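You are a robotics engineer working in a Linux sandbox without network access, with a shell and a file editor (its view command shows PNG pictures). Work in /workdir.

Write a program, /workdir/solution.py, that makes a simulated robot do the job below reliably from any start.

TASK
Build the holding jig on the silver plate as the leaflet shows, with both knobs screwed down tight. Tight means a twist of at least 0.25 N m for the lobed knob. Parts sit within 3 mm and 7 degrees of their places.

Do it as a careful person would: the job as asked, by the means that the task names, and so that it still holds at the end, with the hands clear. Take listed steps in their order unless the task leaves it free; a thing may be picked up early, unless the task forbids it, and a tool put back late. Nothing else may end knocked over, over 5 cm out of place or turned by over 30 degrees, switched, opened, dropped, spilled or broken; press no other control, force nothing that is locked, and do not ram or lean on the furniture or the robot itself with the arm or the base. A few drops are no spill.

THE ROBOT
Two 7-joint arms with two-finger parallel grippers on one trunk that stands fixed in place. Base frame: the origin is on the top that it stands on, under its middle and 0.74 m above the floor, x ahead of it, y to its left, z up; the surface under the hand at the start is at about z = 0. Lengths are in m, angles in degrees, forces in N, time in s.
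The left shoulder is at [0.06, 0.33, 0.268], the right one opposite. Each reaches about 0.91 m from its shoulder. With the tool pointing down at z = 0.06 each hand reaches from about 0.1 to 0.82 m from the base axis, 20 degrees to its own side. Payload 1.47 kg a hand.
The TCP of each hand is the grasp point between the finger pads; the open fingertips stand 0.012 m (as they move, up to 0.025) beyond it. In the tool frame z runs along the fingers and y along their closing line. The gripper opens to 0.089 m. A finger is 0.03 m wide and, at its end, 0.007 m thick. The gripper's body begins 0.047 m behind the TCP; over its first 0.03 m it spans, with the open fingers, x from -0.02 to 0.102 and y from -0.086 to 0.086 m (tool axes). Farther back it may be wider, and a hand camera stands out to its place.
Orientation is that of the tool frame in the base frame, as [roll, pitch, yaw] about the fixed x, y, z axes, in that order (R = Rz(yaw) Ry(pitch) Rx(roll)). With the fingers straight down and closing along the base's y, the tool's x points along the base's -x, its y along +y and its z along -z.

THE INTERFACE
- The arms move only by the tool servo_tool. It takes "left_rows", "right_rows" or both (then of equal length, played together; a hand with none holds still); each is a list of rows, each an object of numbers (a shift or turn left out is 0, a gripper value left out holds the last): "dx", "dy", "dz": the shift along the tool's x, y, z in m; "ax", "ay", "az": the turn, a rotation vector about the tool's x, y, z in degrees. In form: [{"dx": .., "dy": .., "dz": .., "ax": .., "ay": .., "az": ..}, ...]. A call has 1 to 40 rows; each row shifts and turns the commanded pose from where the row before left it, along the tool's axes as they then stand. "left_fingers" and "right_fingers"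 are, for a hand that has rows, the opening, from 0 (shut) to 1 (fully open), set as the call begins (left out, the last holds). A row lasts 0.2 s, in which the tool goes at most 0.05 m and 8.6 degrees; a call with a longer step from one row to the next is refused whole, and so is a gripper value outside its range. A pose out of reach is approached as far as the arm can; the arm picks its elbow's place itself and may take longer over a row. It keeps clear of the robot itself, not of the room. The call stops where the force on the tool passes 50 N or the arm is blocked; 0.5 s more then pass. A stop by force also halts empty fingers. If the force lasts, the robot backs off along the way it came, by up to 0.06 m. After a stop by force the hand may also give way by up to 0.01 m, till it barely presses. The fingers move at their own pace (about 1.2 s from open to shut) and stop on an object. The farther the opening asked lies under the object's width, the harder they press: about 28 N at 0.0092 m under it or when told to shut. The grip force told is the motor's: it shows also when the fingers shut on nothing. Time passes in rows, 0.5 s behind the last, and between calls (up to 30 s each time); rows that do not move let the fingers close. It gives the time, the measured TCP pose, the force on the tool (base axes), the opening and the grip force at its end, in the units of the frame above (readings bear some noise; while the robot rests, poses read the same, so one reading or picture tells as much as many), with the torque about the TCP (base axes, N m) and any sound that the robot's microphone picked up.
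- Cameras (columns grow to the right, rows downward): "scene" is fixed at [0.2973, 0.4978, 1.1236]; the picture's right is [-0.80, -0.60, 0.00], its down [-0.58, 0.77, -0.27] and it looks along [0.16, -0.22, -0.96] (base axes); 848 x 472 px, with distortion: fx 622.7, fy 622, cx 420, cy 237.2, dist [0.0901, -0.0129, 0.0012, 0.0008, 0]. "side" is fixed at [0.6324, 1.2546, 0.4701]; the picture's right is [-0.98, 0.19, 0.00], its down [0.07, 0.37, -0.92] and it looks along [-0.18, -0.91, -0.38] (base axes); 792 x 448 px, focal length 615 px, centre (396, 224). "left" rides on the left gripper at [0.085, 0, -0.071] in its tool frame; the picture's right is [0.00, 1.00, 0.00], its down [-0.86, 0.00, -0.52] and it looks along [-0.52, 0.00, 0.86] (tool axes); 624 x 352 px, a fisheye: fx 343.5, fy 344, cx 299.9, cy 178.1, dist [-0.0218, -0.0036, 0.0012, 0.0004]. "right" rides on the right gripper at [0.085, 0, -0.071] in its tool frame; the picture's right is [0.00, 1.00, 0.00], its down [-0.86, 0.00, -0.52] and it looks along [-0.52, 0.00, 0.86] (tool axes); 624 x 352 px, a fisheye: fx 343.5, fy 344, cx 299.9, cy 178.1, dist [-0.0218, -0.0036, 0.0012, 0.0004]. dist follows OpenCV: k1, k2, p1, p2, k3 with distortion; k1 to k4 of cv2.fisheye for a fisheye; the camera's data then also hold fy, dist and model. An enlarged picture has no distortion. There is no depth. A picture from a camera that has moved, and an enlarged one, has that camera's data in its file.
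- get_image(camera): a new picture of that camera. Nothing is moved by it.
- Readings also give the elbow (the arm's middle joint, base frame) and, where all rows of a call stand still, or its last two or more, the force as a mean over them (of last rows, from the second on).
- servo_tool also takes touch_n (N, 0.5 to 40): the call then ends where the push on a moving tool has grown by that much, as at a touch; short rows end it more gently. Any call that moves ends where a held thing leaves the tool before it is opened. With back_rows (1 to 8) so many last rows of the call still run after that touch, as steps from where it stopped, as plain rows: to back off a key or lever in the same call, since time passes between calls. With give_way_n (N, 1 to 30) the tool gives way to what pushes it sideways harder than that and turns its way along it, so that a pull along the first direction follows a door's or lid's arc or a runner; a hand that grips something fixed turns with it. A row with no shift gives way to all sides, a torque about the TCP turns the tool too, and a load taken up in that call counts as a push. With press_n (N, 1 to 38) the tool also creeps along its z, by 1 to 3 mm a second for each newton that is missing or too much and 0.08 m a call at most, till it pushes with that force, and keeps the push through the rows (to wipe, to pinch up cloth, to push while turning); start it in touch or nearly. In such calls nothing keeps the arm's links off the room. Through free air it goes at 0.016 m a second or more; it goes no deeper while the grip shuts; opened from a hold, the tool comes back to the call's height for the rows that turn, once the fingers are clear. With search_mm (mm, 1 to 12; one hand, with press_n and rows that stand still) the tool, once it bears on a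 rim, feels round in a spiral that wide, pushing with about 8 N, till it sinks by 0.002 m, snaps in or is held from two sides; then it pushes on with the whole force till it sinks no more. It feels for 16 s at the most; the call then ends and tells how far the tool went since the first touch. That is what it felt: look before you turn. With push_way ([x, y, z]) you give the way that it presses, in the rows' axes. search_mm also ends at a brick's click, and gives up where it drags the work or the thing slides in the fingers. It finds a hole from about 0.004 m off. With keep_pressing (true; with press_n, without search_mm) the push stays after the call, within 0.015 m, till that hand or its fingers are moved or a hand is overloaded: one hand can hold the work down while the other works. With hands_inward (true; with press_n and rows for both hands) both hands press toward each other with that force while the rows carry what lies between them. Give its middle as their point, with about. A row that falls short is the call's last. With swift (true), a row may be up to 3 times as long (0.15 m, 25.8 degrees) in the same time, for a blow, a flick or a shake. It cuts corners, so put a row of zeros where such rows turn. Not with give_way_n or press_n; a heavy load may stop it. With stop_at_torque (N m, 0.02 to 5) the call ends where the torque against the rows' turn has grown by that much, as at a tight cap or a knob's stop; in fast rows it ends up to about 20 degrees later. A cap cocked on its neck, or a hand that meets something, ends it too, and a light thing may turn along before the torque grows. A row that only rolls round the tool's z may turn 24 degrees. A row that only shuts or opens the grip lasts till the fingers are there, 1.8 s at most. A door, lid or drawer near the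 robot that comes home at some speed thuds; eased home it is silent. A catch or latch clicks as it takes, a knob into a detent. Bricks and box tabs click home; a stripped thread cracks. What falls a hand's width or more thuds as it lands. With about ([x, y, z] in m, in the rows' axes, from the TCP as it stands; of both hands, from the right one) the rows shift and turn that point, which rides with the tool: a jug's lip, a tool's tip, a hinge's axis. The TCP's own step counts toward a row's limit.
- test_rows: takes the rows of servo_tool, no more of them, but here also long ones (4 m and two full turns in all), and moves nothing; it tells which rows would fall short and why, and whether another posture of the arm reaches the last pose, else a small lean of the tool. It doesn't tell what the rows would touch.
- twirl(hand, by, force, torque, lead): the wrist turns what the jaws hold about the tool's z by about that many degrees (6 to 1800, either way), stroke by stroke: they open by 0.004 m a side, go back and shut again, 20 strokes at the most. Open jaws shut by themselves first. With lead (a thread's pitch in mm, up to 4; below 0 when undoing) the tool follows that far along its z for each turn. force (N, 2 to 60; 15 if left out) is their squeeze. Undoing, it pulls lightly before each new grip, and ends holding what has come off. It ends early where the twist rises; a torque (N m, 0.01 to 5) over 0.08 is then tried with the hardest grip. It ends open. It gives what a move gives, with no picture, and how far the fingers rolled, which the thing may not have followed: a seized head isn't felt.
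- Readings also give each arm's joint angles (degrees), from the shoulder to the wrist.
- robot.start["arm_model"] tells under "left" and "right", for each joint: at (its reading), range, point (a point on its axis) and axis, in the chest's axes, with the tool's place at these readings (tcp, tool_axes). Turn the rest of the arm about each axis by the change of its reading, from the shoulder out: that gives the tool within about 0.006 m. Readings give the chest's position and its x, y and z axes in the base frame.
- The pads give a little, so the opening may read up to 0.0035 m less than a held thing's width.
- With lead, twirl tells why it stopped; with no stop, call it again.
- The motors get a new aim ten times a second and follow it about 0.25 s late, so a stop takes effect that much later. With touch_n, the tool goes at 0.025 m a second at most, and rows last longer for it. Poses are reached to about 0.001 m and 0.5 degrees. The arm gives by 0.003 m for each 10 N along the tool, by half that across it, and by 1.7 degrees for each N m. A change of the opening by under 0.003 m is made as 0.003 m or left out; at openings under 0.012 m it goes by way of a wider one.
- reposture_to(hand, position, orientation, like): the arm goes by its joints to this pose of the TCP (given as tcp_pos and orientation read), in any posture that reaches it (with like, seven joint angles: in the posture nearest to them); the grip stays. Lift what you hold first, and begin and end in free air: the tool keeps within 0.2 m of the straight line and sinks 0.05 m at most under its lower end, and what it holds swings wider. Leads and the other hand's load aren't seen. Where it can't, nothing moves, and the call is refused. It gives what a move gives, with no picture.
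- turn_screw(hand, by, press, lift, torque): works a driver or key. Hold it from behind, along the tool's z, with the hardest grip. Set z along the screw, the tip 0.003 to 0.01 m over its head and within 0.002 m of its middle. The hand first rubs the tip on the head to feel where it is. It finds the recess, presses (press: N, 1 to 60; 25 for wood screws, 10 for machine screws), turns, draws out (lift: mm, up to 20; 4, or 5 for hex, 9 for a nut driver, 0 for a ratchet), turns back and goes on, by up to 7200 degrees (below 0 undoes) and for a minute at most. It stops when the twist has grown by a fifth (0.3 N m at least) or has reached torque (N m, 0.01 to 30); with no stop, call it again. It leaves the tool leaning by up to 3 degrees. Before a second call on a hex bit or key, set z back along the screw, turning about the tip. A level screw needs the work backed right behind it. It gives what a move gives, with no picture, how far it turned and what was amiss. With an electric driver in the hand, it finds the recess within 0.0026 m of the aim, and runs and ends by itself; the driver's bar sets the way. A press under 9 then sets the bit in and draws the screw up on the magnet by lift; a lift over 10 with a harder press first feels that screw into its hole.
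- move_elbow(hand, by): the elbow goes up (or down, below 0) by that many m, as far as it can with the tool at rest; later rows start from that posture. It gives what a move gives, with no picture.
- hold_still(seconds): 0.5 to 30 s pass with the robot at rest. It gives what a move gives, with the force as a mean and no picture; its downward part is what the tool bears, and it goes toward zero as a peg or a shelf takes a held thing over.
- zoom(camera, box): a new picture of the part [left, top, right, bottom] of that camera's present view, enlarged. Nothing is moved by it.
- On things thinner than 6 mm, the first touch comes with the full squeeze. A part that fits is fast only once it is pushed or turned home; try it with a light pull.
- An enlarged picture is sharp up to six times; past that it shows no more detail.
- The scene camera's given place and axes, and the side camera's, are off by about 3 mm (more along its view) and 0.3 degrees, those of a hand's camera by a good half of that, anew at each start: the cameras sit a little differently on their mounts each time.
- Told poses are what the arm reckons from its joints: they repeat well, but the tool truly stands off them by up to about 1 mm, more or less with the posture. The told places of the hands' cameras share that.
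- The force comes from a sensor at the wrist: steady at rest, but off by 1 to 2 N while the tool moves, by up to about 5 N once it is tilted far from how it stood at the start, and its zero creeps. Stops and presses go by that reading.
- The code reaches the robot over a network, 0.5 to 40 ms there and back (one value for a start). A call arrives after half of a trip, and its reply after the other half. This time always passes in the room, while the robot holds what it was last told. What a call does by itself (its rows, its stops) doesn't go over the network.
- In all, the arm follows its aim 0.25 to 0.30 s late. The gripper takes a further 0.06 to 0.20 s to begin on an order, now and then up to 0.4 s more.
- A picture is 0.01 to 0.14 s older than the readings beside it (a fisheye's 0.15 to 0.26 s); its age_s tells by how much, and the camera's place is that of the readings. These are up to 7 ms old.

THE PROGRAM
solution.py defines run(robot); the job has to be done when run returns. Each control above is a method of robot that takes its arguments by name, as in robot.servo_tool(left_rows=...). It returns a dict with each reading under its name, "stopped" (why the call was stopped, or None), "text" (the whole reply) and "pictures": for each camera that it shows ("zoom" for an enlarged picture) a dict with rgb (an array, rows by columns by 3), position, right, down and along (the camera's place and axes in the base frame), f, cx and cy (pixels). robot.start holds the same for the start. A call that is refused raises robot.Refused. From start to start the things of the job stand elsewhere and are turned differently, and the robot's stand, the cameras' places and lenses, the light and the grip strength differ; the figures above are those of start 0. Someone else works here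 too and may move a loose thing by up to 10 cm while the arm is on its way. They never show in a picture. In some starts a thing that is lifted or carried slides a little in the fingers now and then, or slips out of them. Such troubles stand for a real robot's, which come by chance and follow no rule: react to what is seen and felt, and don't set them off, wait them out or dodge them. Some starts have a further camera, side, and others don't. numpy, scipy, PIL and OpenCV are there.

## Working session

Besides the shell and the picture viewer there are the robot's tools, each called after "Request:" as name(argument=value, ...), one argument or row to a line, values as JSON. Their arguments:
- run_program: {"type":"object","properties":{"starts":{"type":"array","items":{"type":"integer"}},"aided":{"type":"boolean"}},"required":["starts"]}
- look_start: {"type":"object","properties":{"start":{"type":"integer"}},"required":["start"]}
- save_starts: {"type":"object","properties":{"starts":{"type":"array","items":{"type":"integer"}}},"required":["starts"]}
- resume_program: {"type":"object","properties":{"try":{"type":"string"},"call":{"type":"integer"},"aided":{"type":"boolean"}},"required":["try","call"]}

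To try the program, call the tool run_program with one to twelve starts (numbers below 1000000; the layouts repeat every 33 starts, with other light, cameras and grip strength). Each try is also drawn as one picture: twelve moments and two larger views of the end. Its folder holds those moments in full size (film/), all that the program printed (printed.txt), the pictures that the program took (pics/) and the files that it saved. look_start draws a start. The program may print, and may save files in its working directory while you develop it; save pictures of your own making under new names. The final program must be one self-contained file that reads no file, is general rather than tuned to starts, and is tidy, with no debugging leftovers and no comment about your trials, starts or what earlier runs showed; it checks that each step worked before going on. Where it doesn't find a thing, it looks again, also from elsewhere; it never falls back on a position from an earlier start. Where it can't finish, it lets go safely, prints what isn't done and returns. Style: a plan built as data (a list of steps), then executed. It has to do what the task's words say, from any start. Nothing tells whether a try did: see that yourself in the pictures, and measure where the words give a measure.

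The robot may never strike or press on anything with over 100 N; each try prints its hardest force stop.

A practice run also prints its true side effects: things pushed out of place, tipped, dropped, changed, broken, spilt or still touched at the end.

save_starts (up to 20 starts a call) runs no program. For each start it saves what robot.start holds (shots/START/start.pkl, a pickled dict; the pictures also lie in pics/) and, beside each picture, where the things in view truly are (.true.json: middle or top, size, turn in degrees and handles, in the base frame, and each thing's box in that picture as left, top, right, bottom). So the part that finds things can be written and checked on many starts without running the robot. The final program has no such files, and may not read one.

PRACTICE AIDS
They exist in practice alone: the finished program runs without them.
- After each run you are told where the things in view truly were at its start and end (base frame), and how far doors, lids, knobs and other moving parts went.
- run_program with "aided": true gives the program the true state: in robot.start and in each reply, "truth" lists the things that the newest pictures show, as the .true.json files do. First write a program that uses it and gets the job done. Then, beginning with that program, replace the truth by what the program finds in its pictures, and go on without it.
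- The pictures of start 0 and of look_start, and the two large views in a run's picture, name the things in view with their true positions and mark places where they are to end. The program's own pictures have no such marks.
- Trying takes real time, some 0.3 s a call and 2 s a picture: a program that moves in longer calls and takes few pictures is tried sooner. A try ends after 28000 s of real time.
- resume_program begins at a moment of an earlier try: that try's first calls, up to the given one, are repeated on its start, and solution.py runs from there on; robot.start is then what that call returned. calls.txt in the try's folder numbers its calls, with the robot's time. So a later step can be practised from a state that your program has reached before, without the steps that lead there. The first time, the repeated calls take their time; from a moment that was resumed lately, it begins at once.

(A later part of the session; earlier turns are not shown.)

```bash
cd /workdir && cat src/d_layout.py src/e_planning.py
```

```text
# ---------------------------------------------------------------------------------------------
# The bench seen from above
# ---------------------------------------------------------------------------------------------

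class Grid:
    """Square cells over the space within the left arm's reach."""

    def __init__(self, cell):
        self.cell = cell
        self.origin = np.array([-0.25, -0.5])
        self.shape = (round(1.56 / cell), round(1.44 / cell))

    def points(self, height=0.0):
        rows, columns = np.indices(self.shape) + 0.5
        return np.dstack([columns * self.cell + self.origin[0], rows * self.cell + self.origin[1],
                          np.broadcast_to(height, self.shape)])

    def cells(self, points):
        return (points[..., :2] - self.origin) / self.cell

    def index(self, points):
        """The numbers of the cells under points, for reading a flattened map."""
        column, row = ((np.clip((points[..., i] - float(self.origin[i])) / self.cell, 0, size - 1))
                       .astype(np.int32) for i, size in enumerate(self.shape[::-1]))
        return row * self.shape[1] + column


def disc(radius):
    return cv2.getStructuringElement(cv2.MORPH_ELLIPSE, (2 * round(radius) + 1,) * 2)


def colour_terms(rgb):
    """Brightness, coolness and greenness, as logarithms."""
    red, green, blue = np.moveaxis(np.log(rgb + 4), -1, 0)
    return np.stack([(red + green + blue) / 3, blue - red, 2 * green - red - blue], axis=-1)


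SURFACE_COLOURS = {PLATE: (0.55, 0.40, -0.08), TRAY: (-0.2, 0.40, 0.02), LEAFLET: (0.15, 0.28, -0.06)}
COLOUR_SCATTER = np.array([0.28, 0.11, 0.06])


class Overview:
    """A wide view, redrawn from above with its colours measured against the wooden top."""

    def __init__(self, view):
        self.view = view
        self.contents = []  # the parts that it turned out to show
        self.grid = Grid(4 * MM)
        terms, shown = self.plan(0.0)
        wood = shown & (terms[..., 1] < np.percentile(terms[shown][:, 1], 15) + 0.12)
        self.wood_colour = np.median(terms[wood], axis=0)
        wood = cv2.morphologyEx(wood.astype(np.uint8), cv2.MORPH_OPEN, disc(2))
        _, labels, sizes, _ = cv2.connectedComponentsWithStats(wood)
        rows, columns = np.nonzero(wood & (sizes[:, cv2.CC_STAT_AREA] > 1500)[labels])
        self.bench = cv2.fillConvexPoly(np.zeros_like(wood), cv2.convexHull(np.c_[columns, rows]), 1)

    def plan(self, height, grid=None):
        pixels = self.view.project((grid or self.grid).points(height))
        hidden = silhouettes(self.view, self.view.screens, 4)
        shown = self.view.shows(pixels) & (sample(hidden, pixels) == 0)
        return colour_terms(sample(self.view.rgb, pixels)), shown

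    def find(self, model, count):
        """Likely poses of a large flat thing, from the colour within and around its face."""
        corners = model.solids[0].rings[-1]
        middle = corners.mean(0)
        rim = spread(corners, np.roll(corners, -1, axis=0), 30 * MM)[0] - middle
        inward = -unit(rim) * 12 * MM
        marks = np.vstack([rim + inward, 0.5 * rim, rim - inward]) + middle
        weights = np.repeat([0.7, 0.3, -1.0], len(rim)) / len(rim)
        levels = np.round(marks[:, 2] / (10 * MM)).astype(int)
        pad, likeness = 100, {}
        for level in set(levels):
            terms, shown = self.plan(level * 10 * MM)
            off = (terms - self.wood_colour - SURFACE_COLOURS[model]) / COLOUR_SCATTER
            alike = np.where(shown, np.exp(-0.25 * np.sum(off ** 2, axis=-1)), 0.3)
            likeness[level] = np.pad(cv2.blur(alike.astype(np.float32), (3, 3)), pad)
        headings = np.arange(0, 360, 4)
        height, width = self.grid.shape
        scores = np.zeros((len(headings), height, width), np.float32)
        for score, heading in zip(scores, headings):
            steps = np.round(carry(turn("z", heading), marks)[:, :2] / self.grid.cell).astype(int) + pad
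            for (column, row), level, weight in zip(steps, levels, weights):
                score += np.float32(weight) * likeness[level][row:row + height, column:column + width]
        best, places, poses = scores.max(0) * self.bench, self.grid.points(), []
        for _ in range(count):
            cell = np.unravel_index(best.argmax(), best.shape)
            poses.append(shift(*places[cell]) @ turn("z", headings[scores[:, *cell].argmax()]))
            best[np.linalg.norm(places - places[cell], axis=-1) < 0.12] = 0
        return poses

    def locate(self, model, count, contents=()):
        """The things of a large flat kind that the view bears out, at most so many."""
        found = []
        for pose in self.find(model, count + 1):
            options = []
            for start in (pose, pose @ turn("z", 180, about=model.centre)):
                group = [Thing(model, start)] + [part.at(start @ part.nest) for part in contents]
                motion = fit(group[:1], [self.view], level(20, 6), reaches=(16, 10, 6, 4, 3))
                scores = [agreement(Thing(thing.model, motion @ thing.pose), [self.view], tolerance=2.5)
                          for thing in group]
                options.append(((scores[0] + np.mean(scores)) / 2, Thing(model, motion @ start)))
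            found.append(max(options, key=lambda option: option[0]))
            note("locate", [round(float(f[0]), 2) for f in options])  # DEV
        found.sort(key=lambda option: -option[0])
        return [thing for score, thing in found[:count] if score > 0.38]

    def on_bench(self, points, margin):
        inner = cv2.erode(self.bench, disc(margin / self.grid.cell))
        return inner.ravel()[self.grid.index(points)] > 0

    def clutter(self, surfaces, known, earlier=None):
        """Places on the bench where something lies that is not among the known things.

        Given an earlier overview from the same camera, only what has come since then counts.
        """
        grid = Grid(2 * MM)
        kinds, heights = np.zeros(grid.shape, np.uint8), np.zeros(grid.shape)
        for kind, surface in enumerate(surfaces, 1):
            face = carry(surface.pose, surface.model.solids[0].rings[-1])
            cv2.fillConvexPoly(kinds, grid.cells(face).astype(np.int32), kind)
            heights[kinds == kind] = face[0, 2]
        places = grid.points(heights)
        pixels = self.view.project(places)
        terms, shown = self.plan(heights, grid)
        shown &= self.on_bench(places, 12 * MM)
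        covered = silhouettes(self.view, known, 6)
        for surface in surfaces:
            covered |= markings(self.view, surface)
        odd = oddities(terms, kinds, shown & (sample(covered, pixels) == 0))
        if earlier:
            terms_then, shown_then = earlier.plan(heights, grid)
            shown &= shown_then & (sample(silhouettes(self.view, known, 3), pixels) == 0)
            change = cv2.blur(terms - terms_then, (3, 3))
            change = np.linalg.norm((change - np.median(change[shown], 0)) / COLOUR_SCATTER, axis=-1)
            vacated = sample(silhouettes(self.view, earlier.contents, 14), pixels) > 0
            odd = np.where(vacated, odd, shown & (change > 0.7))
        odd = cv2.morphologyEx(odd.astype(np.uint8), cv2.MORPH_CLOSE, disc(1))
        odd = cv2.morphologyEx(odd, cv2.MORPH_OPEN, disc(2))
        self.odd = odd; self.shown = shown; self.terms = terms  # DEV
        count, labels = cv2.connectedComponents(cv2.dilate(odd, disc(2)))
        blobs = [places[(labels == label) & (odd > 0)] for label in range(1, count)]
        sites = [np.r_[blob[:, :2].mean(0), np.median(blob[:, 2])]
                 for blob in blobs if 25 <= len(blob) <= 2000]
        return [site + (self.view.eye - site) * (1, 1, 0) * 0.02 / self.view.eye[2] for site in sites]


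def oddities(terms, kinds, shown):
    """Which cells differ in colour from the surface of their kind around them."""
    odd = np.zeros(kinds.shape, bool)
    for kind in np.unique(kinds[shown]):
        area = shown & (kinds == kind)
        off = (terms - np.median(terms[area], axis=0)) / COLOUR_SCATTER
        plain = (area & (np.abs(off).max(-1) < 2)).astype(np.float32)
        usual = cv2.blur(off * plain[..., None], (41, 41)) / (cv2.blur(plain, (41, 41))[..., None] + 1e-6)
        odd |= area & (np.linalg.norm(off - usual, axis=-1) > 1.1)
    return odd


def silhouettes(view, things, margin):
    """A mask of the pixels that things cover, widened by a margin in millimetres."""
    mask = np.zeros(view.size[::-1], np.uint8)
    for thing in things:
        for solid in thing.model.solids:
            corners = carry(thing.pose, solid.corners)
            corners = corners[(corners - view.eye) @ view.pose[:3, 2] > 0.02]
            if len(corners) > 2:
                outline = cv2.convexHull(view.project(corners).astype(np.int32))
                width = 2 * margin * MM * view.pixels_per_metre(corners.mean(0))
                cv2.fillConvexPoly(mask, outline, 1)
                cv2.polylines(mask, [outline], True, 1, int(np.clip(width, 1, 60)))
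    return mask


def markings(view, surface):
    """A mask of the pixels near the edges, holes and studs of the plate or a tray."""
    mask = np.zeros(view.size[::-1], np.uint8)
    radius = int(5 * MM * view.pixels_per_metre(surface.centre)) + 1
    for pixel in view.project(carry(surface.pose, surface.model.points)).astype(int):
        cv2.circle(mask, tuple(map(int, pixel)), radius, 1, -1)
    return mask


# ---------------------------------------------------------------------------------------------
# What the left arm can reach without touching anything
# ---------------------------------------------------------------------------------------------

SHOULDER = np.array([0.06, 0.33, 0.268])
UPPER_ARM = np.array([52.5, 0, 293])
FOREARM = np.array([-77.5, 0, 342.5])
WRIST = np.array([-76, 0, 246.8])
TOOL_DOWN = turn("y", 180)
MAX_LEAN = 62

# For the seven joints and the span from shoulder to wrist: limit, easy range, limit.
POSTURE_LIMITS = np.array([
    (-170, -150, 150, 170), (-100, -80, 90, 105), (-2, -1, 1, 2), (0, 10, 160, 173),
    (-115, -55, 55, 115), (14, 35, 135, 160), (-152, -100, 100, 152), (0, 0.1, 0.59, 0.641)])


def tool_pose(joints):
    q = joints
    return (shift(*SHOULDER) @ turn("z", -q[0]) @ turn("y", q[1]) @ turn("z", -q[2]) @ at(*UPPER_ARM)
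            @ turn("y", q[3]) @ at(*FOREARM) @ turn("z", -q[4]) @ turn("y", q[5]) @ at(*WRIST)
            @ turn("z", 180 - q[6]))


def postures(poses):
    """Joint angles for many tool poses with the elbow straight up, and where the wrist then is."""
    def dot(a, b):
        return np.sum(a * b, axis=1)

    upper, fore = np.linalg.norm(UPPER_ARM) * MM, np.linalg.norm(FOREARM) * MM
    along = poses[:, :3, 2]
    flange = poses[:, :3, 3] - WRIST[2] * MM * along - SHOULDER
    outward = flange * (1, 1, 0)
    outward = unit(outward - along * dot(outward, along)[:, None])
    for _ in range(10):
        wrist = flange + WRIST[0] * MM * outward
        span = np.linalg.norm(wrist, axis=1)
        bearing = np.arctan2(wrist[:, 1], wrist[:, 0])
        rise = np.arctan2(np.hypot(wrist[:, 0], wrist[:, 1]), wrist[:, 2])
        near, far = (np.arccos(np.clip((a * a + span ** 2 - b * b) / (2 * a * span), -1, 1))
                     for a, b in ((upper, fore), (fore, upper)))
        lift = rise - near - np.arctan2(UPPER_ARM[0], UPPER_ARM[2])
        slope = rise + far - np.arctan2(FOREARM[0], FOREARM[2])
        forearm = np.c_[np.sin(slope) * np.cos(bearing), np.sin(slope) * np.sin(bearing), np.cos(slope)]
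        hinge = unit(np.cross(forearm, along))
        outward = unit(outward - np.cross(hinge, along))
    across = np.c_[-np.sin(bearing), np.cos(bearing), 0 * bearing]
    twist = np.arctan2(dot(np.cross(across, hinge), forearm), dot(across, hinge))
    roll = np.arctan2(dot(np.cross(poses[:, :3, 1], hinge), along), -dot(hinge, poses[:, :3, 1]))
    bend = np.arccos(np.clip(dot(forearm, along), -1, 1))
    return np.degrees(np.c_[-bearing, lift, 0 * lift, slope - lift, -twist, bend, -roll]), SHOULDER + wrist


def strain(joints, wrists):
    """How near postures come to the arm's limits; infinite beyond them."""
    values = np.c_[joints, np.linalg.norm(wrists - SHOULDER, axis=1)]
    lowest, low, high, highest = POSTURE_LIMITS.T
    excess = np.maximum(np.maximum((values - high) / (highest - high), (values - low) / (lowest - low)), 0)
    return np.where(excess.max(1) < 1, 3 * np.sum(excess ** 2, axis=1), np.inf)


def shifted(poses, offsets):
    poses = poses.copy()
    poses[..., :3, 3] += offsets
    return poses


def carry_all(poses, points):
    poses = poses.astype(np.float32)
    return (poses[:, :3, :3] @ points.T.astype(np.float32) + poses[:, :3, 3:]).transpose(0, 2, 1)


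FINE, COARSE = Grid(1 * MM), Grid(4 * MM)


@lru_cache(maxsize=200)
def footprint(solid, pose_entries):
    """The cells of the fine grid around a solid, and the height of its top over each."""
    pose = np.reshape(pose_entries, (4, 4))
    cells = FINE.cells(carry(pose, solid.corners))
    low, high = np.clip([cells.min(0), cells.max(0) + 1], 0, FINE.shape[::-1]).astype(int)
    x, y = (FINE.origin[i] + (np.arange(low[i], high[i]) + 0.5) * FINE.cell for i in (0, 1))
    top, bottom = np.full((len(y), len(x)), 1.0), np.full((len(y), len(x)), -1.0)
    for a, b, c, d in solid.planes @ inverse(pose):
        height = -(a * x + b * y[:, None] + d) / (c if abs(c) > 1e-6 else 1e-6)
        if c > -1e-6:
            top = np.minimum(top, height)
        else:
            bottom = np.maximum(bottom, height)
    return np.s_[low[1]:high[1], low[0]:high[0]], np.where(top > bottom, top, 0).astype(np.float32)


class Terrain:
    """The height of whatever stands highest over each place of the bench."""

    def __init__(self, things, base=0.0, shunned=()):
        self.shunned = shunned
        self.heights = np.full(FINE.shape, base, np.float32)
        self.widened = {}
        for thing in things:
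            for solid in thing.model.solids:
                cells, top = footprint(solid, tuple(thing.pose.flat))
                self.heights[cells] = np.maximum(self.heights[cells], top)

    def floor(self, points, radius):
        """The greatest height within a radius (millimetres) of each point."""
        grid = FINE if radius < 6 else COARSE
        if radius not in self.widened:
            heights = self.heights
            if grid is COARSE:
                heights = cv2.dilate(heights, np.ones((4, 4)))[2::4, 2::4]
            self.widened[radius] = cv2.dilate(heights, disc(radius * MM / grid.cell)).ravel()
        return self.widened[radius][grid.index(points)]

    def headroom(self, poses, points, radius):
        """For each pose, the least height of the points above the terrain."""
        room = np.empty(len(poses))
        for i in range(0, len(poses), 300):
            places = carry_all(poses[i:i + 300], points)
            room[i:i + 300] = (places[..., 2] - self.floor(places, radius)).min(1)
        return room

    def effort(self, poses):
        """The strain of tool poses; infinite also where the wrist would touch something."""
        joints, wrists = postures(poses)
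        costs = np.where(wrists[:, 2] - self.floor(wrists, 70) > 0.075, strain(joints, wrists), np.inf)
        for pose in self.shunned:
            distances = np.linalg.norm(poses[:, :3, 3] - pose[:3, 3], axis=1)
            turns = np.linalg.norm(poses[:, :3, :3] - pose[:3, :3], axis=(1, 2))
            costs += 4 * np.exp(-(distances / 0.08) ** 2 - (turns / 0.7) ** 2)
        return costs


HOVER = 60 * MM
FINGER_PLAY = 5


@dataclass
class Grasps:
    """Ways to hold a part: tool poses in its frame, with finger openings (millimetres) and costs."""
    poses: np.ndarray
    widths: np.ndarray
    openings: np.ndarray
    costs: np.ndarray


@cache
def grasps_of(part):
    found = []
    skin = np.vstack([solid.skin(1.5 * MM) for solid in part.model.solids])
    for grip, pitch in product(part.grips, range(0, 360, 10)):
        frame = grip @ TOOL_DOWN @ turn("y", pitch)
        sides = carry(inverse(frame), part.model.solids[0].corners)[:, 1]
        frame = frame @ shift(y=(sides.max() + sides.min()) / 2)
        width = np.ptp(sides) / MM
        points = carry(inverse(frame), skin) / MM
        weight = carry(inverse(frame), part.centre_of_mass) / MM
        outside = np.abs(points[:, 1]) - width / 2
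        face, proud = points[np.abs(outside) < 0.4][:, ::2], points[outside > 0.8][:, ::2]
        opening = width + 2 * max(outside.max(), 0) + 2 * FINGER_PLAY
        for aside in (0, -7, 7, -14, 14):
            x = weight[0] + aside
            strip = face[np.abs(face[:, 0] - x) < 12]
            for bite in (5, 7, 9, 11.5, 15, 19, 24, 30) if len(strip) > 0.2 * len(face) else ():
                tip = strip[:, 1].min() + bite
                held = strip[strip[:, 1] < tip]
                if (tip > strip[:, 1].max() + 7 or points[:, 2].min() < tip - 58
                        or np.any((np.abs(proud[:, 0] - x) < 18) & (proud[:, 1] < tip + 2.5))):
                    break
                lever = np.linalg.norm(held.mean(0) - weight[::2])
                cost = (30 / bite + lever / 15 + abs(held[:, 0].mean() - x) / 8 + abs(aside) / 20
                        + 1.5 * (1 - len(held) / len(face)))
                found.append((frame @ at(x, 0, tip - fingertip(width)), round(width), round(opening), cost))
    return Grasps(*map(np.array, zip(*found)))


def way_out(tools, axis):
    """The direction nearest to an axis in which open fingers can leave what lies between them."""
    closing = tools[..., :3, 1]
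    return unit(axis - closing * (closing @ axis)[..., None])


def rate_grasps(grasps, poses, terrain, axis=UP, rise=HOVER, wanted=True):
    """The cost of each grasp (columns) when its part has each of the poses (rows)."""
    tools = np.array(poses)[:, None] @ grasps.poses
    lean = np.degrees(np.arccos(np.clip(-tools[..., 2, 2], -1, 1)))
    usable = wanted & (lean < MAX_LEAN) & (np.abs(tools[..., :3, 1] @ axis) < 0.5)
    costs = np.full(usable.shape, np.inf)
    for width, opening in set(zip(grasps.widths, grasps.openings)):
        chosen = usable & (grasps.widths == width) & (grasps.openings == opening)
        tool, points = tools[chosen], hand_points(int(width), int(opening))
        way = way_out(tool, axis)
        cost = (lean[chosen] / 32) ** 2 + 8 * np.abs(tool[:, :3, 1] @ axis) ** 2
        cost += np.maximum(terrain.effort(tool), terrain.effort(shifted(tool, rise * way)))
        checks = [(points[::8], 0, 2, np.inf), (points, 0, 2, np.inf), (points, 0, 4, 1.5),
                  (points[::2], 0, 8, 0.6), (points[::2], 0.02, 4, 2.0), (points[::2], 0.045, 8, 2.0)]
        for sample_points, height, radius, price in checks:
            left = np.flatnonzero(np.isfinite(cost))
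            room = terrain.headroom(shifted(tool[left], height * way[left]), sample_points, radius)
            cost[left[room < 2 * MM]] += price
        costs[chosen] = cost
    return costs


def route(start, roll, goal, terrain, points):
    """The shortest of several paths between two tool poses that clear the terrain.

    Each moves the joints evenly, draws the arm in on the way, and is no higher than need be.
    """
    first, last = postures(np.array([start, goal]))[0]
    first[6] += 360 * round((roll - first[6]) / 360)
    count = int(np.abs((last - first) * (1.4, 1.4, 1, 1.4, 1, 1, 0.6)).max() / 1.5) + 2
    plain = np.array([start, *map(tool_pose, np.linspace(first, last, count + 2)[1:-1]), goal])
    inward = unit((SHOULDER - plain[:, :3, 3]) * (1, 1, 0))
    inward *= np.sin(np.linspace(0, np.pi, len(plain)))[:, None]
    options = []
    for tuck in (0, 0.06, 0.12, 0.2, 0.28, -0.06):
        path = shifted(plain, tuck * inward)
        for _ in range(2):
            heights = path[:, 2, 3] + np.maximum(0.018 - terrain.headroom(path, points, 20), 0)
            heights = maximum_filter1d(heights, 3)
            path[:, 2, 3] = np.minimum(np.maximum.accumulate(heights),
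                                       np.maximum.accumulate(heights[::-1])[::-1])
            wrists = postures(path)[1] - SHOULDER
            excess = np.maximum(np.linalg.norm(wrists, axis=1) - POSTURE_LIMITS[7, 3], 0)
            path = shifted(path, -1.1 * excess[:, None] * unit(wrists * (1, 1, 0)))
        if path[:, 2, 3].max() < 0.5 and terrain.headroom(path, points, 8).min() > 0:
            places = np.vstack([start[:3, 3], path[:, :3, 3], goal[:3, 3]])
            length = np.linalg.norm(np.diff(places, axis=0) * (1, 1, 2), axis=1).sum()
            options.append((length + np.minimum(strain(*postures(path)), 10).mean() / 10, path))
    if not options:
        raise Setback("there is no free way for the arm")
    return [*min(options, key=lambda option: option[0])[1], goal]


def viewpoints(target, distance, slants):
    """Tool poses whose camera looks at a point, from all sides, at these angles to the vertical."""
    eye = np.array([shift(*target) @ heading @ turn("y", -slant) @ TOOL_DOWN @ turn("z", 90)
                    @ shift(z=-distance) for heading in ROUND for slant in slants])
    return eye @ inverse(HAND_CAMERA)
```

```bash
cd /workdir && cat src/f_arm.py src/g_bench.py
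```

```text
# ---------------------------------------------------------------------------------------------
# Driving an arm and its camera
# ---------------------------------------------------------------------------------------------

STILL = {}


def rows_along(path, stride, ease_out):
    """Rows that lead through a list of tool poses, with a pause at each sharp corner."""
    steps = np.diff([pose[:3, 3] for pose in path], axis=0)
    lengths = np.linalg.norm(steps, axis=1)
    angles = np.array([apart(a, b)[1] for a, b in zip(path, path[1:])])
    marks = np.r_[0, np.cumsum(np.maximum(lengths / stride, angles / 8) + 1e-6)]
    corners = [i for i in range(1, len(steps)) if min(lengths[i - 1:i + 1]) > 2 * MM
               and angle_between(steps[i - 1], steps[i]) > 60]
    rows = []
    for first, last in zip([0] + corners, corners + [len(steps)]):
        tail = np.array([0.75, 0.25, 0.05]) if last == len(steps) and ease_out else np.zeros(1)
        stops = marks[last] - tail * min(1, marks[last] - marks[first])
        stops = np.r_[np.linspace(marks[first], stops[0], int(stops[0] - marks[first]) + 2), stops[1:]]
        places = np.interp(np.union1d(stops, marks[last]), marks, range(len(path)))
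        index = np.minimum(places.astype(int), len(steps) - 1)
        poses = [blend(path[i], path[i + 1], place - i) for i, place in zip(index, places)]
        for a, b in zip(poses, poses[1:]):
            change = np.r_[(inverse(a) @ b)[:3, 3], np.degrees(rotation_between(a, b))]
            rows.append(dict(zip(("dx", "dy", "dz", "ax", "ay", "az"), change.tolist())))
        rows.append(STILL)
    return rows


class Hand:
    """One arm with its gripper and camera."""

    def __init__(self, robot, side):
        self.robot, self.side = robot, side
        self.reading = robot.start
        self.lens = None
        self.mount_error = np.eye(4)

    def read(self, name):
        return np.array(self.reading[f"{self.side}_{name}"])

    @property
    def pose(self):
        rotation = Rotation.from_euler("xyz", self.read("orientation"), degrees=True)
        return shift(*self.read("tcp_pos")) @ spin(rotation.as_rotvec())

    @property
    def joints(self):
        return self.read("joint angles")

    @property
    def gap(self):
        return float(self.read("finger_gap")) / MM

    def call(self, control, **arguments):
        """Uses one of the robot's controls; returns why it was stopped, if it was."""
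        try:
            self.reading = getattr(self.robot, control)(**arguments)
        except self.robot.Refused as refusal:
            raise Setback(f"the robot refused: {refusal}") from refusal
        return self.reading["stopped"]

    def servo(self, rows, opening=None, **options):
        if opening is not None:
            options[f"{self.side}_fingers"] = float(np.clip(opening / FULL_OPENING, 0, 1))
        for first in range(0, len(rows), 40):
            stopped = self.call("servo_tool", **{f"{self.side}_rows": rows[first:first + 40]}, **options)
            if stopped:
                return stopped
        return None

    def follow(self, path, opening=None, stride=45 * MM):
        """Moves through free air along a list of poses."""
        stopped = self.servo(rows_along([self.pose, *path], stride, True), opening)
        if stopped:
            raise Setback(f"the move was {stopped}")
        distance, angle = apart(self.pose, path[-1])
        note("follow", distance, angle) if distance > 1.5 or angle > 0.7 else None  # DEV
        if distance > 9 or angle > 4:
            raise Setback("the arm fell short of its goal")

    def raise_elbow(self):
        """Brings the elbow back up if it has swung to one side."""
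        wrist, elbow = postures(self.pose[None])[1][0] - SHOULDER, self.read("elbow") - SHOULDER
        if abs(elbow @ unit(np.cross(wrist, UP))) > 0.07:
            self.call("move_elbow", hand=self.side, by=0.2)

    def untwist(self):
        """Takes the arm back to its plain posture; the tool has to be well in the open."""
        if abs(self.joints[2]) > 30:
            self.call("reposture_to", hand=self.side, position=self.read("tcp_pos").tolist(),
                      orientation=self.read("orientation").tolist(),
                      like=postures(self.pose[None])[0][0].tolist())

    def feel(self, path, force, stride=5 * MM):
        """Moves slowly along a list of poses, but stops at a touch; tells whether there was one."""
        return bool(self.servo(rows_along([self.pose, *path], stride, False), touch_n=force))

    def press(self, direction, force, rows=(STILL, STILL), **options):
        """Pushes with a steady force in a direction of the base frame, and then eases off."""
        way = (self.pose[:3, :3].T @ direction).tolist()
        self.servo(list(rows), press_n=force, push_way=way, **options)
        self.feel([shifted(self.pose, 2 * MM * direction)], 1, stride=MM)  # a stop ends all strain

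    def set_fingers(self, opening):
        self.servo([STILL] * 2, opening)

    def view(self, picture):
        tool = self.pose
        pose = tool @ self.mount_error @ inverse(tool) @ Camera(picture).pose
        return View(picture, pose, [Thing(fingers(round(self.gap)), tool)])

    def look(self, points=None):
        """A view from the hand's camera: all of it, or enlarged about some points."""
        if points is None or self.lens is None:
            self.lens = self.robot.get_image(camera=self.side)["pictures"][self.side]
            if points is None:
                return self.view(self.lens)
        camera = Camera(self.lens, self.pose @ self.mount_error @ HAND_CAMERA)
        pixels = np.clip(camera.project(points), 0, camera.size)
        side = np.clip(np.ptp(pixels, axis=0).max(), camera.size[0] / 6, camera.size[1] - 1)
        corner = np.clip((pixels.min(0) + pixels.max(0) - side) / 2, 0, camera.size - side)
        box = [int(value) for value in (*corner, *(corner.astype(int) + int(side)))]
        return self.view(self.robot.zoom(camera=self.side, box=box)["pictures"]["zoom"])

    def outline(self):
        """A generous model of the whole arm as it stands."""
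        tool = self.pose
        shoulder = SHOULDER * (1, 1 if self.side == "left" else -1, 1)
        joints = [shoulder, self.read("elbow"), carry(tool, WRIST * (0, 0, -MM)), tool[:3, 3]]
        limbs = []
        for a, b in zip(joints, joints[1:]):
            pose = shift(*a) @ spin(Rotation.align_vectors([b - a], [UP])[0].as_rotvec())
            limbs.append(rod(105, -60, np.linalg.norm(b - a) / MM + 60, "pale", pose=pose))
        return Thing(Model(limbs, spacing=1), np.eye(4))


# ---------------------------------------------------------------------------------------------
# Finding out what lies where
# ---------------------------------------------------------------------------------------------

PARKED = shift(*SHOULDER[:2]) @ turn("z", 100) @ shift(0.52, 0, 0.35) @ HALF_TURN @ TOOL_DOWN
RIGHT_PARKED = shift(0.22, -0.35, 0.36) @ TOOL_DOWN
BALL = np.vstack([np.eye(3), -np.eye(3)])
SURE = 0.72  # the agreement at which a guess needs no further proof


def offsets_within(radius, spacing, axes=np.eye(3)[:2]):
    """A grid of offsets in a plane; sizes are in millimetres."""
    steps = np.arange(-round(radius / spacing), round(radius / spacing) + 1) * spacing
    grid = np.array([pair for pair in product(steps, steps) if np.hypot(*pair) <= radius])
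    return grid * MM @ axes


def refine(thing, views, screens, ties, reaches=(2.5, 1.5, 1.0, 0.7, 0.5), lookalikes=True):
    """Fits a part to the views; returns how well they bear it out, and the part as fitted."""
    pose = fit([thing], views, ties, screens, reaches) @ thing.pose
    options = [thing.part.at(pose @ motion) for motion in (np.eye(4), *thing.part.lookalikes * lookalikes)]
    return max(((agreement(option, views, screens), option) for option in options),
               key=lambda option: option[0])


def pin_down(thing, view):
    """Finds the plate or a tray in a view when its place is only roughly known."""
    poses = [shift(*offset) @ thing.pose @ turn("z", angle)
             for offset in offsets_within(21, 7) for angle in (-2, 0, 2)]
    guesses = search(thing.model, [view], poses, offsets_within(4.5, 1.5), grain=1.5 * MM, keep=5, every=2)
    options = []
    for _, pose in guesses:
        motion = fit([Thing(thing.model, pose)], [view], freedom((4, 4, 3), (0.2, 0.2, 2)),
                     reaches=(5, 3, 2, 1.5, 1, 0.7, 0.5))
        options.append((agreement(Thing(thing.model, motion @ pose), [view]), motion @ pose))
    return max(options, key=lambda option: option[0])


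@cache
def attitudes(part, at_rest):
    """A part's poses over the origin: its rests at all headings, or else every orientation."""
    if at_rest:
        poses = [heading @ rest for rest, _ in part.rests for heading in ROUND]
    else:
        poses = [laid(part.model, axes) for axes in Rotation.random(6000, 0).as_matrix()]
    kept, twins = [], np.array(part.twins)[:, :3, :3]
    seen = np.zeros((0, 9))
    for pose in poses:
        if np.all(seen @ pose[:3, :3].ravel() < 1 + 2 * np.cos(np.radians(10 if at_rest else 18))):
            kept.append(pose)
            seen = np.vstack([seen, (pose[:3, :3] @ twins).reshape(-1, 9)])
    return np.array(kept)


def recognise(part, views, poses, radius, screens, ties):
    """The best guesses at how a part lies, within a radius of some poses over one place."""
    centre = carry(poses[0], part.model.centre)
    offsets = offsets_within(radius, 2.5)
    for other in screens:
        distances = np.linalg.norm(centre + offsets - other.centre, axis=1)
        if other.part and distances.max() > 0.02:
            offsets = offsets[distances > min(0.02, other.model.radius)]
    guesses = []
    for _, pose in search(part.model, views, poses, offsets, grain=2.5 * MM, keep=30, every=4):
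        near = [turn("z", angle, carry(pose, part.model.centre)) @ pose for angle in (0, -5, 5)]
        guesses += search(part.model, views, near, offsets_within(6, 1), screens, 1.2 * MM, every=2)
    guesses.sort(key=lambda guess: -guess[0])
    fitted = [refine(part.at(pose), views, screens, ties, (4, 3, 2, 1.5, 1))[1] for _, pose in guesses[:5]]
    return [refine(thing, views, screens, freedom((2, 2, 1), (2, 2, 4))) for thing in fitted]


def is_plausible(thing, neighbours):
    """Whether a thing keeps out of the bench and out of other things."""
    points = carry(thing.pose, thing.model.skin)
    core = thing.centre + 0.7 * (points - thing.centre)
    return points[:, 2].min() > -2.5 * MM and all(other.holds(core, 0).mean() < 0.25 for other in neighbours)


class Bench:
    """What is known of the things on the bench, and the looking that finds it out."""

    def __init__(self, robot, needed):
        self.robot = robot
        self.hand = Hand(robot, "left")
        self.needed = list(needed)
        self.fixtures = [Thing(ROBOT, np.eye(4))]
        self.plate = self.overview = None
        self.trays, self.leaflets = [], []
        self.stock = []      # parts that lie ready
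        self.built = []      # (part, seat) pairs
        self.strangers = []  # what lies about and has not been recognised
        self.shunned = []    # tool poses at which something went wrong
        self.lost = None     # a part that went missing, as it last was

    @property
    def jig(self):
        return [self.plate] + [part.at(self.plate.pose @ seat) for part, seat in self.built]

    @property
    def missing(self):
        known = [thing.part for thing in self.stock] + [part for part, _ in self.built]
        return [part for part in PARTS if known.count(part) < self.needed.count(part)]

    def things_near(self, point, radius=0.1):
        return [thing for thing in self.jig + self.trays + self.stock
                if np.linalg.norm(thing.centre - point) < radius + thing.model.radius]

    def terrain(self, without=None):
        if self.plate is None:
            return Terrain(self.fixtures, base=0.15)
        things = self.jig + self.trays + self.stock + self.strangers + self.fixtures
        things += [Thing(LEAFLET_AND_WALL, leaflet.pose) for leaflet in self.leaflets]
        return Terrain([thing for thing in things if thing is not without], shunned=self.shunned)

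    def travel(self, goal, opening=None, load=np.zeros((0, 3))):
        """Takes the tool, with the points of its load, over everything to a pose."""
        hand, terrain = self.hand, self.terrain()
        points = np.vstack([hand_points(round(max(hand.gap, opening or 0)))[::3], load])
        for target in (goal, PARKED, goal):
            try:
                path = route(hand.pose, hand.joints[6], target, terrain, points)
                if (opening or 0) > hand.gap + 3 and terrain.headroom(hand.pose[None], points, 4)[0] < 0:
                    hand.follow(path[:1])
                hand.follow(path, opening, stride=(32 if len(load) else 45) * MM)
            except Setback:
                self.shunned.append(goal)
                raise
            if target is PARKED:
                hand.untwist()
            if target is goal and abs(hand.joints[2]) < 70:
                break
        hand.raise_elbow()

    def free_spot(self, terrain):
        """A clear place on the bench, in easy reach and near the plate."""
        places = Grid(16 * MM).points().reshape(-1, 3)
        costs = 3 * np.abs(np.linalg.norm((places - SHOULDER)[:, :2], axis=1) - 0.5)
        costs += np.linalg.norm(places - self.plate.centre, axis=1)
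        for radius, price in ((45, np.inf), (70, 1.0), (100, 0.2)):
            costs[(terrain.floor(places, radius) > 0) | ~self.overview.on_bench(places, radius * MM)] += price
        return places[costs.argmin()]

    def stow_right_arm(self):
        right = Hand(self.robot, "right")
        right.follow([shift(*right.pose[:2, 3], RIGHT_PARKED[2, 3]) @ TOOL_DOWN, RIGHT_PARKED])
        self.fixtures.append(right.outline())

    def park(self):
        self.travel(PARKED, FULL_OPENING)

    def view_of(self, target, radius, distances, slants, others=()):
        """Goes where the camera sees a place well, and otherwise than other views, and looks."""
        tools = np.vstack([viewpoints(target, distance, slants) for distance in distances])
        eyes = (tools @ HAND_CAMERA)[:, :3, 3]
        sights = unit(eyes - target)
        for _ in range(4):
            terrain = self.terrain()
            costs = terrain.effort(tools) + 8 * np.linalg.norm(eyes - target, axis=1) + 3 * sights[:, 2]
            costs += np.abs(postures(tools)[0] - self.hand.joints).max(1) / 100
            costs[terrain.headroom(tools, hand_points(89)[::3], 20) < 0.02] = np.inf
            for thing, corner in product(self.things_near(target), 12 * MM * BALL[[0, 1, 3, 4]]):
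                costs += thing.hides(np.tile(target + corner, (len(eyes), 1)), eyes)
            for other in others:
                costs += 5 * (sights[:, :2] @ unit((other.eye - target)[:2])) ** 2
            if np.isinf(costs.min()):
                break
            with suppress(Setback):
                self.travel(tools[costs.argmin()], FULL_OPENING)
                return self.hand.look(target + radius * BALL)
        raise Setback("the camera cannot be brought to see the place")

    def scene(self):
        """What the scene camera shows with the arm out of its way."""
        self.park()
        picture = self.robot.get_image(camera="scene")["pictures"]["scene"]
        return Overview(View(picture, screens=[self.hand.outline(), *self.fixtures]))

    def overviews(self):
        """Wide views of the bench: first from the scene camera, then from the hand."""
        yield self.scene()
        for bearing in (0, 40, -40):
            with suppress(Setback):
                self.travel(shift(*SHOULDER[:2]) @ turn("z", bearing) @ shift(0.42, 0, 0.4)
                            @ HALF_TURN @ turn("y", 25) @ TOOL_DOWN)
                view = self.hand.look()
                view.screens += self.fixtures
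                yield Overview(view)

    def survey(self):
        """Looks over the bench until the plate and all the parts that are needed are found."""
        for overview in self.overviews():
            self.overview = self.overview or overview
            with suppress(Setback):
                self.find_furniture(overview)
                self.comb(lambda: self.sites(overview))
            if not self.missing:
                break
        self.overview.contents += [thing.part.at(thing.pose) for thing in self.stock]
        if self.plate is None:
            raise Setback("the silver plate was not found")

    def find_lost(self):
        """Looks for a part that went missing, first where the scene has changed near it."""
        lost, self.lost = self.lost, None
        if lost:
            place = np.r_[lost.centre[:2], min(lost.centre[2], 0.02)]
            self.strangers.append(Thing(UNKNOWN, shift(*place)))
            overview = self.scene()
            self.comb(lambda: [*sorted(self.sites(overview, earlier=self.overview),
                                       key=lambda site: np.linalg.norm(site - place)), place], [lost])
        if self.missing:
            self.survey()

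    def find_furniture(self, overview):
        """Finds whichever of the leaflet, the plate and the two trays are not yet known."""
        self.leaflets = self.leaflets or overview.locate(LEAFLET, 1)
        new_plate = self.plate is None
        if new_plate:
            self.plate = next(iter(overview.locate(PLATE, 1)), None)
        if self.plate is None:
            raise Setback("the silver plate is not in view")
        new_trays = [tray for tray in (overview.locate(TRAY, 2, PARTS) if len(self.trays) < 2 else ())
                     if all(apart(tray.pose, known.pose)[0] > 150 for known in self.trays)]
        self.trays += new_trays
        nested = [part.at(tray.pose @ part.nest) for tray in new_trays for part in PARTS]
        self.strangers = nested + [Thing(UNKNOWN, shift(*site)) for site in self.sites(overview, nested)]
        try:
            if new_plate:
                self.calibrate()
        finally:
            for tray in new_trays:
                self.check_nests(tray)

    def sites(self, overview, more=(), earlier=None):
        """The places where an overview shows something unknown, the likeliest first."""
        known = self.jig[1:] + self.stock + self.leaflets + list(more)
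        surfaces = [self.plate] + self.trays
        return sorted(overview.clutter(surfaces, known, earlier),
                      key=lambda site: min(np.linalg.norm(site - thing.centre) for thing in surfaces))

    def comb(self, list_sites, hints=()):
        """Examines one site after another until no part is missing."""
        empty = []
        while True:
            sites = list_sites()
            note("sites", *[site / MM for site in sites])  # DEV
            self.strangers = [Thing(UNKNOWN, shift(*site)) for site in sites]
            sites = [site for site in sites if all(np.linalg.norm(site - other) > 0.02 for other in empty)]
            if not (self.missing and sites and len(empty) < 6):
                break
            count = len(self.stock)
            with suppress(Setback):
                self.examine(sites[0], hints)
            if len(self.stock) == count:
                empty.append(sites[0])
        self.strangers = [thing for thing in self.strangers if not self.things_near(thing.centre, 0.06)]

    def calibrate(self):
        """Finds the plate and how the camera sits, from views with the wrist rolled round."""
        plate, hand = self.plate, self.hand
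        place = plate.pose[:3, 3]
        bearing = np.degrees(np.arctan2(*(place - SHOULDER)[1::-1]))
        marks, sightings = PLATE.points[::40], []
        pose = plate.pose
        for roll in (-130, -45, 45, 130):
            self.travel(shift(*place[:2], 0.17) @ turn("z", bearing + 180 + roll) @ TOOL_DOWN, FULL_OPENING)
            view, tool = hand.look(carry(pose, PLATE.corners)), hand.pose
            score, pose = pin_down(Thing(PLATE, pose), view)
            note("calibrate", roll, score)  # DEV
            if score > 0.5:
                pixels = view.project(carry(pose, marks))
                sightings.append((view, tool, pixels, view.shows(pixels)))
            pose = flattened(pose)
        if len(sightings) < 3:
            self.plate = None
            raise Setback("the plate is not where it seemed to be")

        def misfit(values):
            error = nudge(np.eye(4), HAND_CAMERA[:3, 3], values[:6])
            points = carry(nudge(pose, place, values[6:]), marks)
            misses = [(view.project(carry(tool @ inverse(error) @ inverse(tool), points)) - pixels)[shown]
                      * 5 / shown.sum() ** 0.5 for view, tool, pixels, shown in sightings]
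            return np.r_[np.vstack(misses).ravel(), values / leeway]

        leeway = np.r_[[2 * MM] * 3, [0.004] * 3, 0.01, 0.01, 0.2 * MM, 0.001, 0.001, 0.05]
        values = least_squares(misfit, np.zeros(12), x_scale=leeway, loss="soft_l1").x
        hand.mount_error = nudge(np.eye(4), HAND_CAMERA[:3, 3], values[:6])
        plate.pose = flattened(nudge(pose, place, values[6:]))
        note("mount", values[:3] / MM, np.degrees(values[3:6]), "rest", np.std(misfit(values)), plate)  # DEV

    def check_nests(self, tray):
        """Finds a tray exactly, and adds the parts in its nests to the stock."""
        view = self.view_of(tray.centre + 0.02 * UP, 0.17, (0.32, 0.38), (15, 30))
        tray.pose = flattened(pin_down(tray, view)[1])
        nested = [part.at(tray.pose @ part.nest) for part in PARTS]
        for thing in nested:
            screens = [tray] + [other for other in nested if other is not thing and other.part.entry > 15]
            score, thing = refine(thing, [view], screens, level(1, 1), (2, 1.5, 1))
            note("nest", thing, score)  # DEV
            if score > 0.4 and thing.part in self.missing:
                self.stock.append(thing)

    def examine(self, site, hints):
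        """Looks at a place from two or three sides; a missing part there is added to the stock."""
        target = site + 0.018 * UP
        views = [self.view_of(target, 0.07, (0.21, 0.25, 0.3), (25, 38, 50))]
        hints = [*hints, *(part.at(tray.pose @ part.nest) for tray in self.trays for part in PARTS)]
        for enough in (SURE, 0.55):
            views.append(self.view_of(target, 0.07, (0.21, 0.25, 0.3), (25, 38, 50), views))
            score, thing = self.identify(target, views, hints)
            if score > enough:
                self.stock.append(thing)
            if not 0.35 < score <= enough:
                return
            target, hints = thing.centre, [thing, *hints]

    def identify(self, place, views, hints):
        """The missing part that best explains views of a place, and how well it does."""
        screens = self.things_near(place)
        neighbours = screens + [Thing(LEAFLET_AND_WALL, leaflet.pose) for leaflet in self.leaflets]
        heights = Terrain(self.jig + self.trays).floor(place + offsets_within(30, 6), 0)
        floors, counts = np.unique(heights.round(3), return_counts=True)
        floors = floors[counts >= min(10, counts.max())]

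        def poses_over(part, at_rest, floors):
            return np.vstack([shifted(attitudes(part, at_rest), (*place[:2], floor)) for floor in floors])

        trials = [[(hint.part, [hint.pose @ heading for heading in ROUND], 10, level(3, 8)) for hint in hints
                   if hint.part in self.missing and np.linalg.norm((hint.centre - place)[:2]) < 0.045],
                  [(part, poses_over(part, True, floors), 45, level(3, 8)) for part in self.missing],
                  [(part, poses_over(part, False, floors[:2]), 45, freedom((3, 3, 3), (10, 10, 10)))
                   for part in self.missing]]
        best = (0, None)
        for trial in trials:
            for part, poses, radius, ties in trial:
                guesses = recognise(part, views, poses, radius, screens, ties)
                best = max([best] + [guess for guess in guesses if is_plausible(guess[1], neighbours)],
                           key=lambda guess: guess[0])
            note("identify", len(views), best[1], best[0])  # DEV
            if best[0] > SURE:
                break
        return best
```

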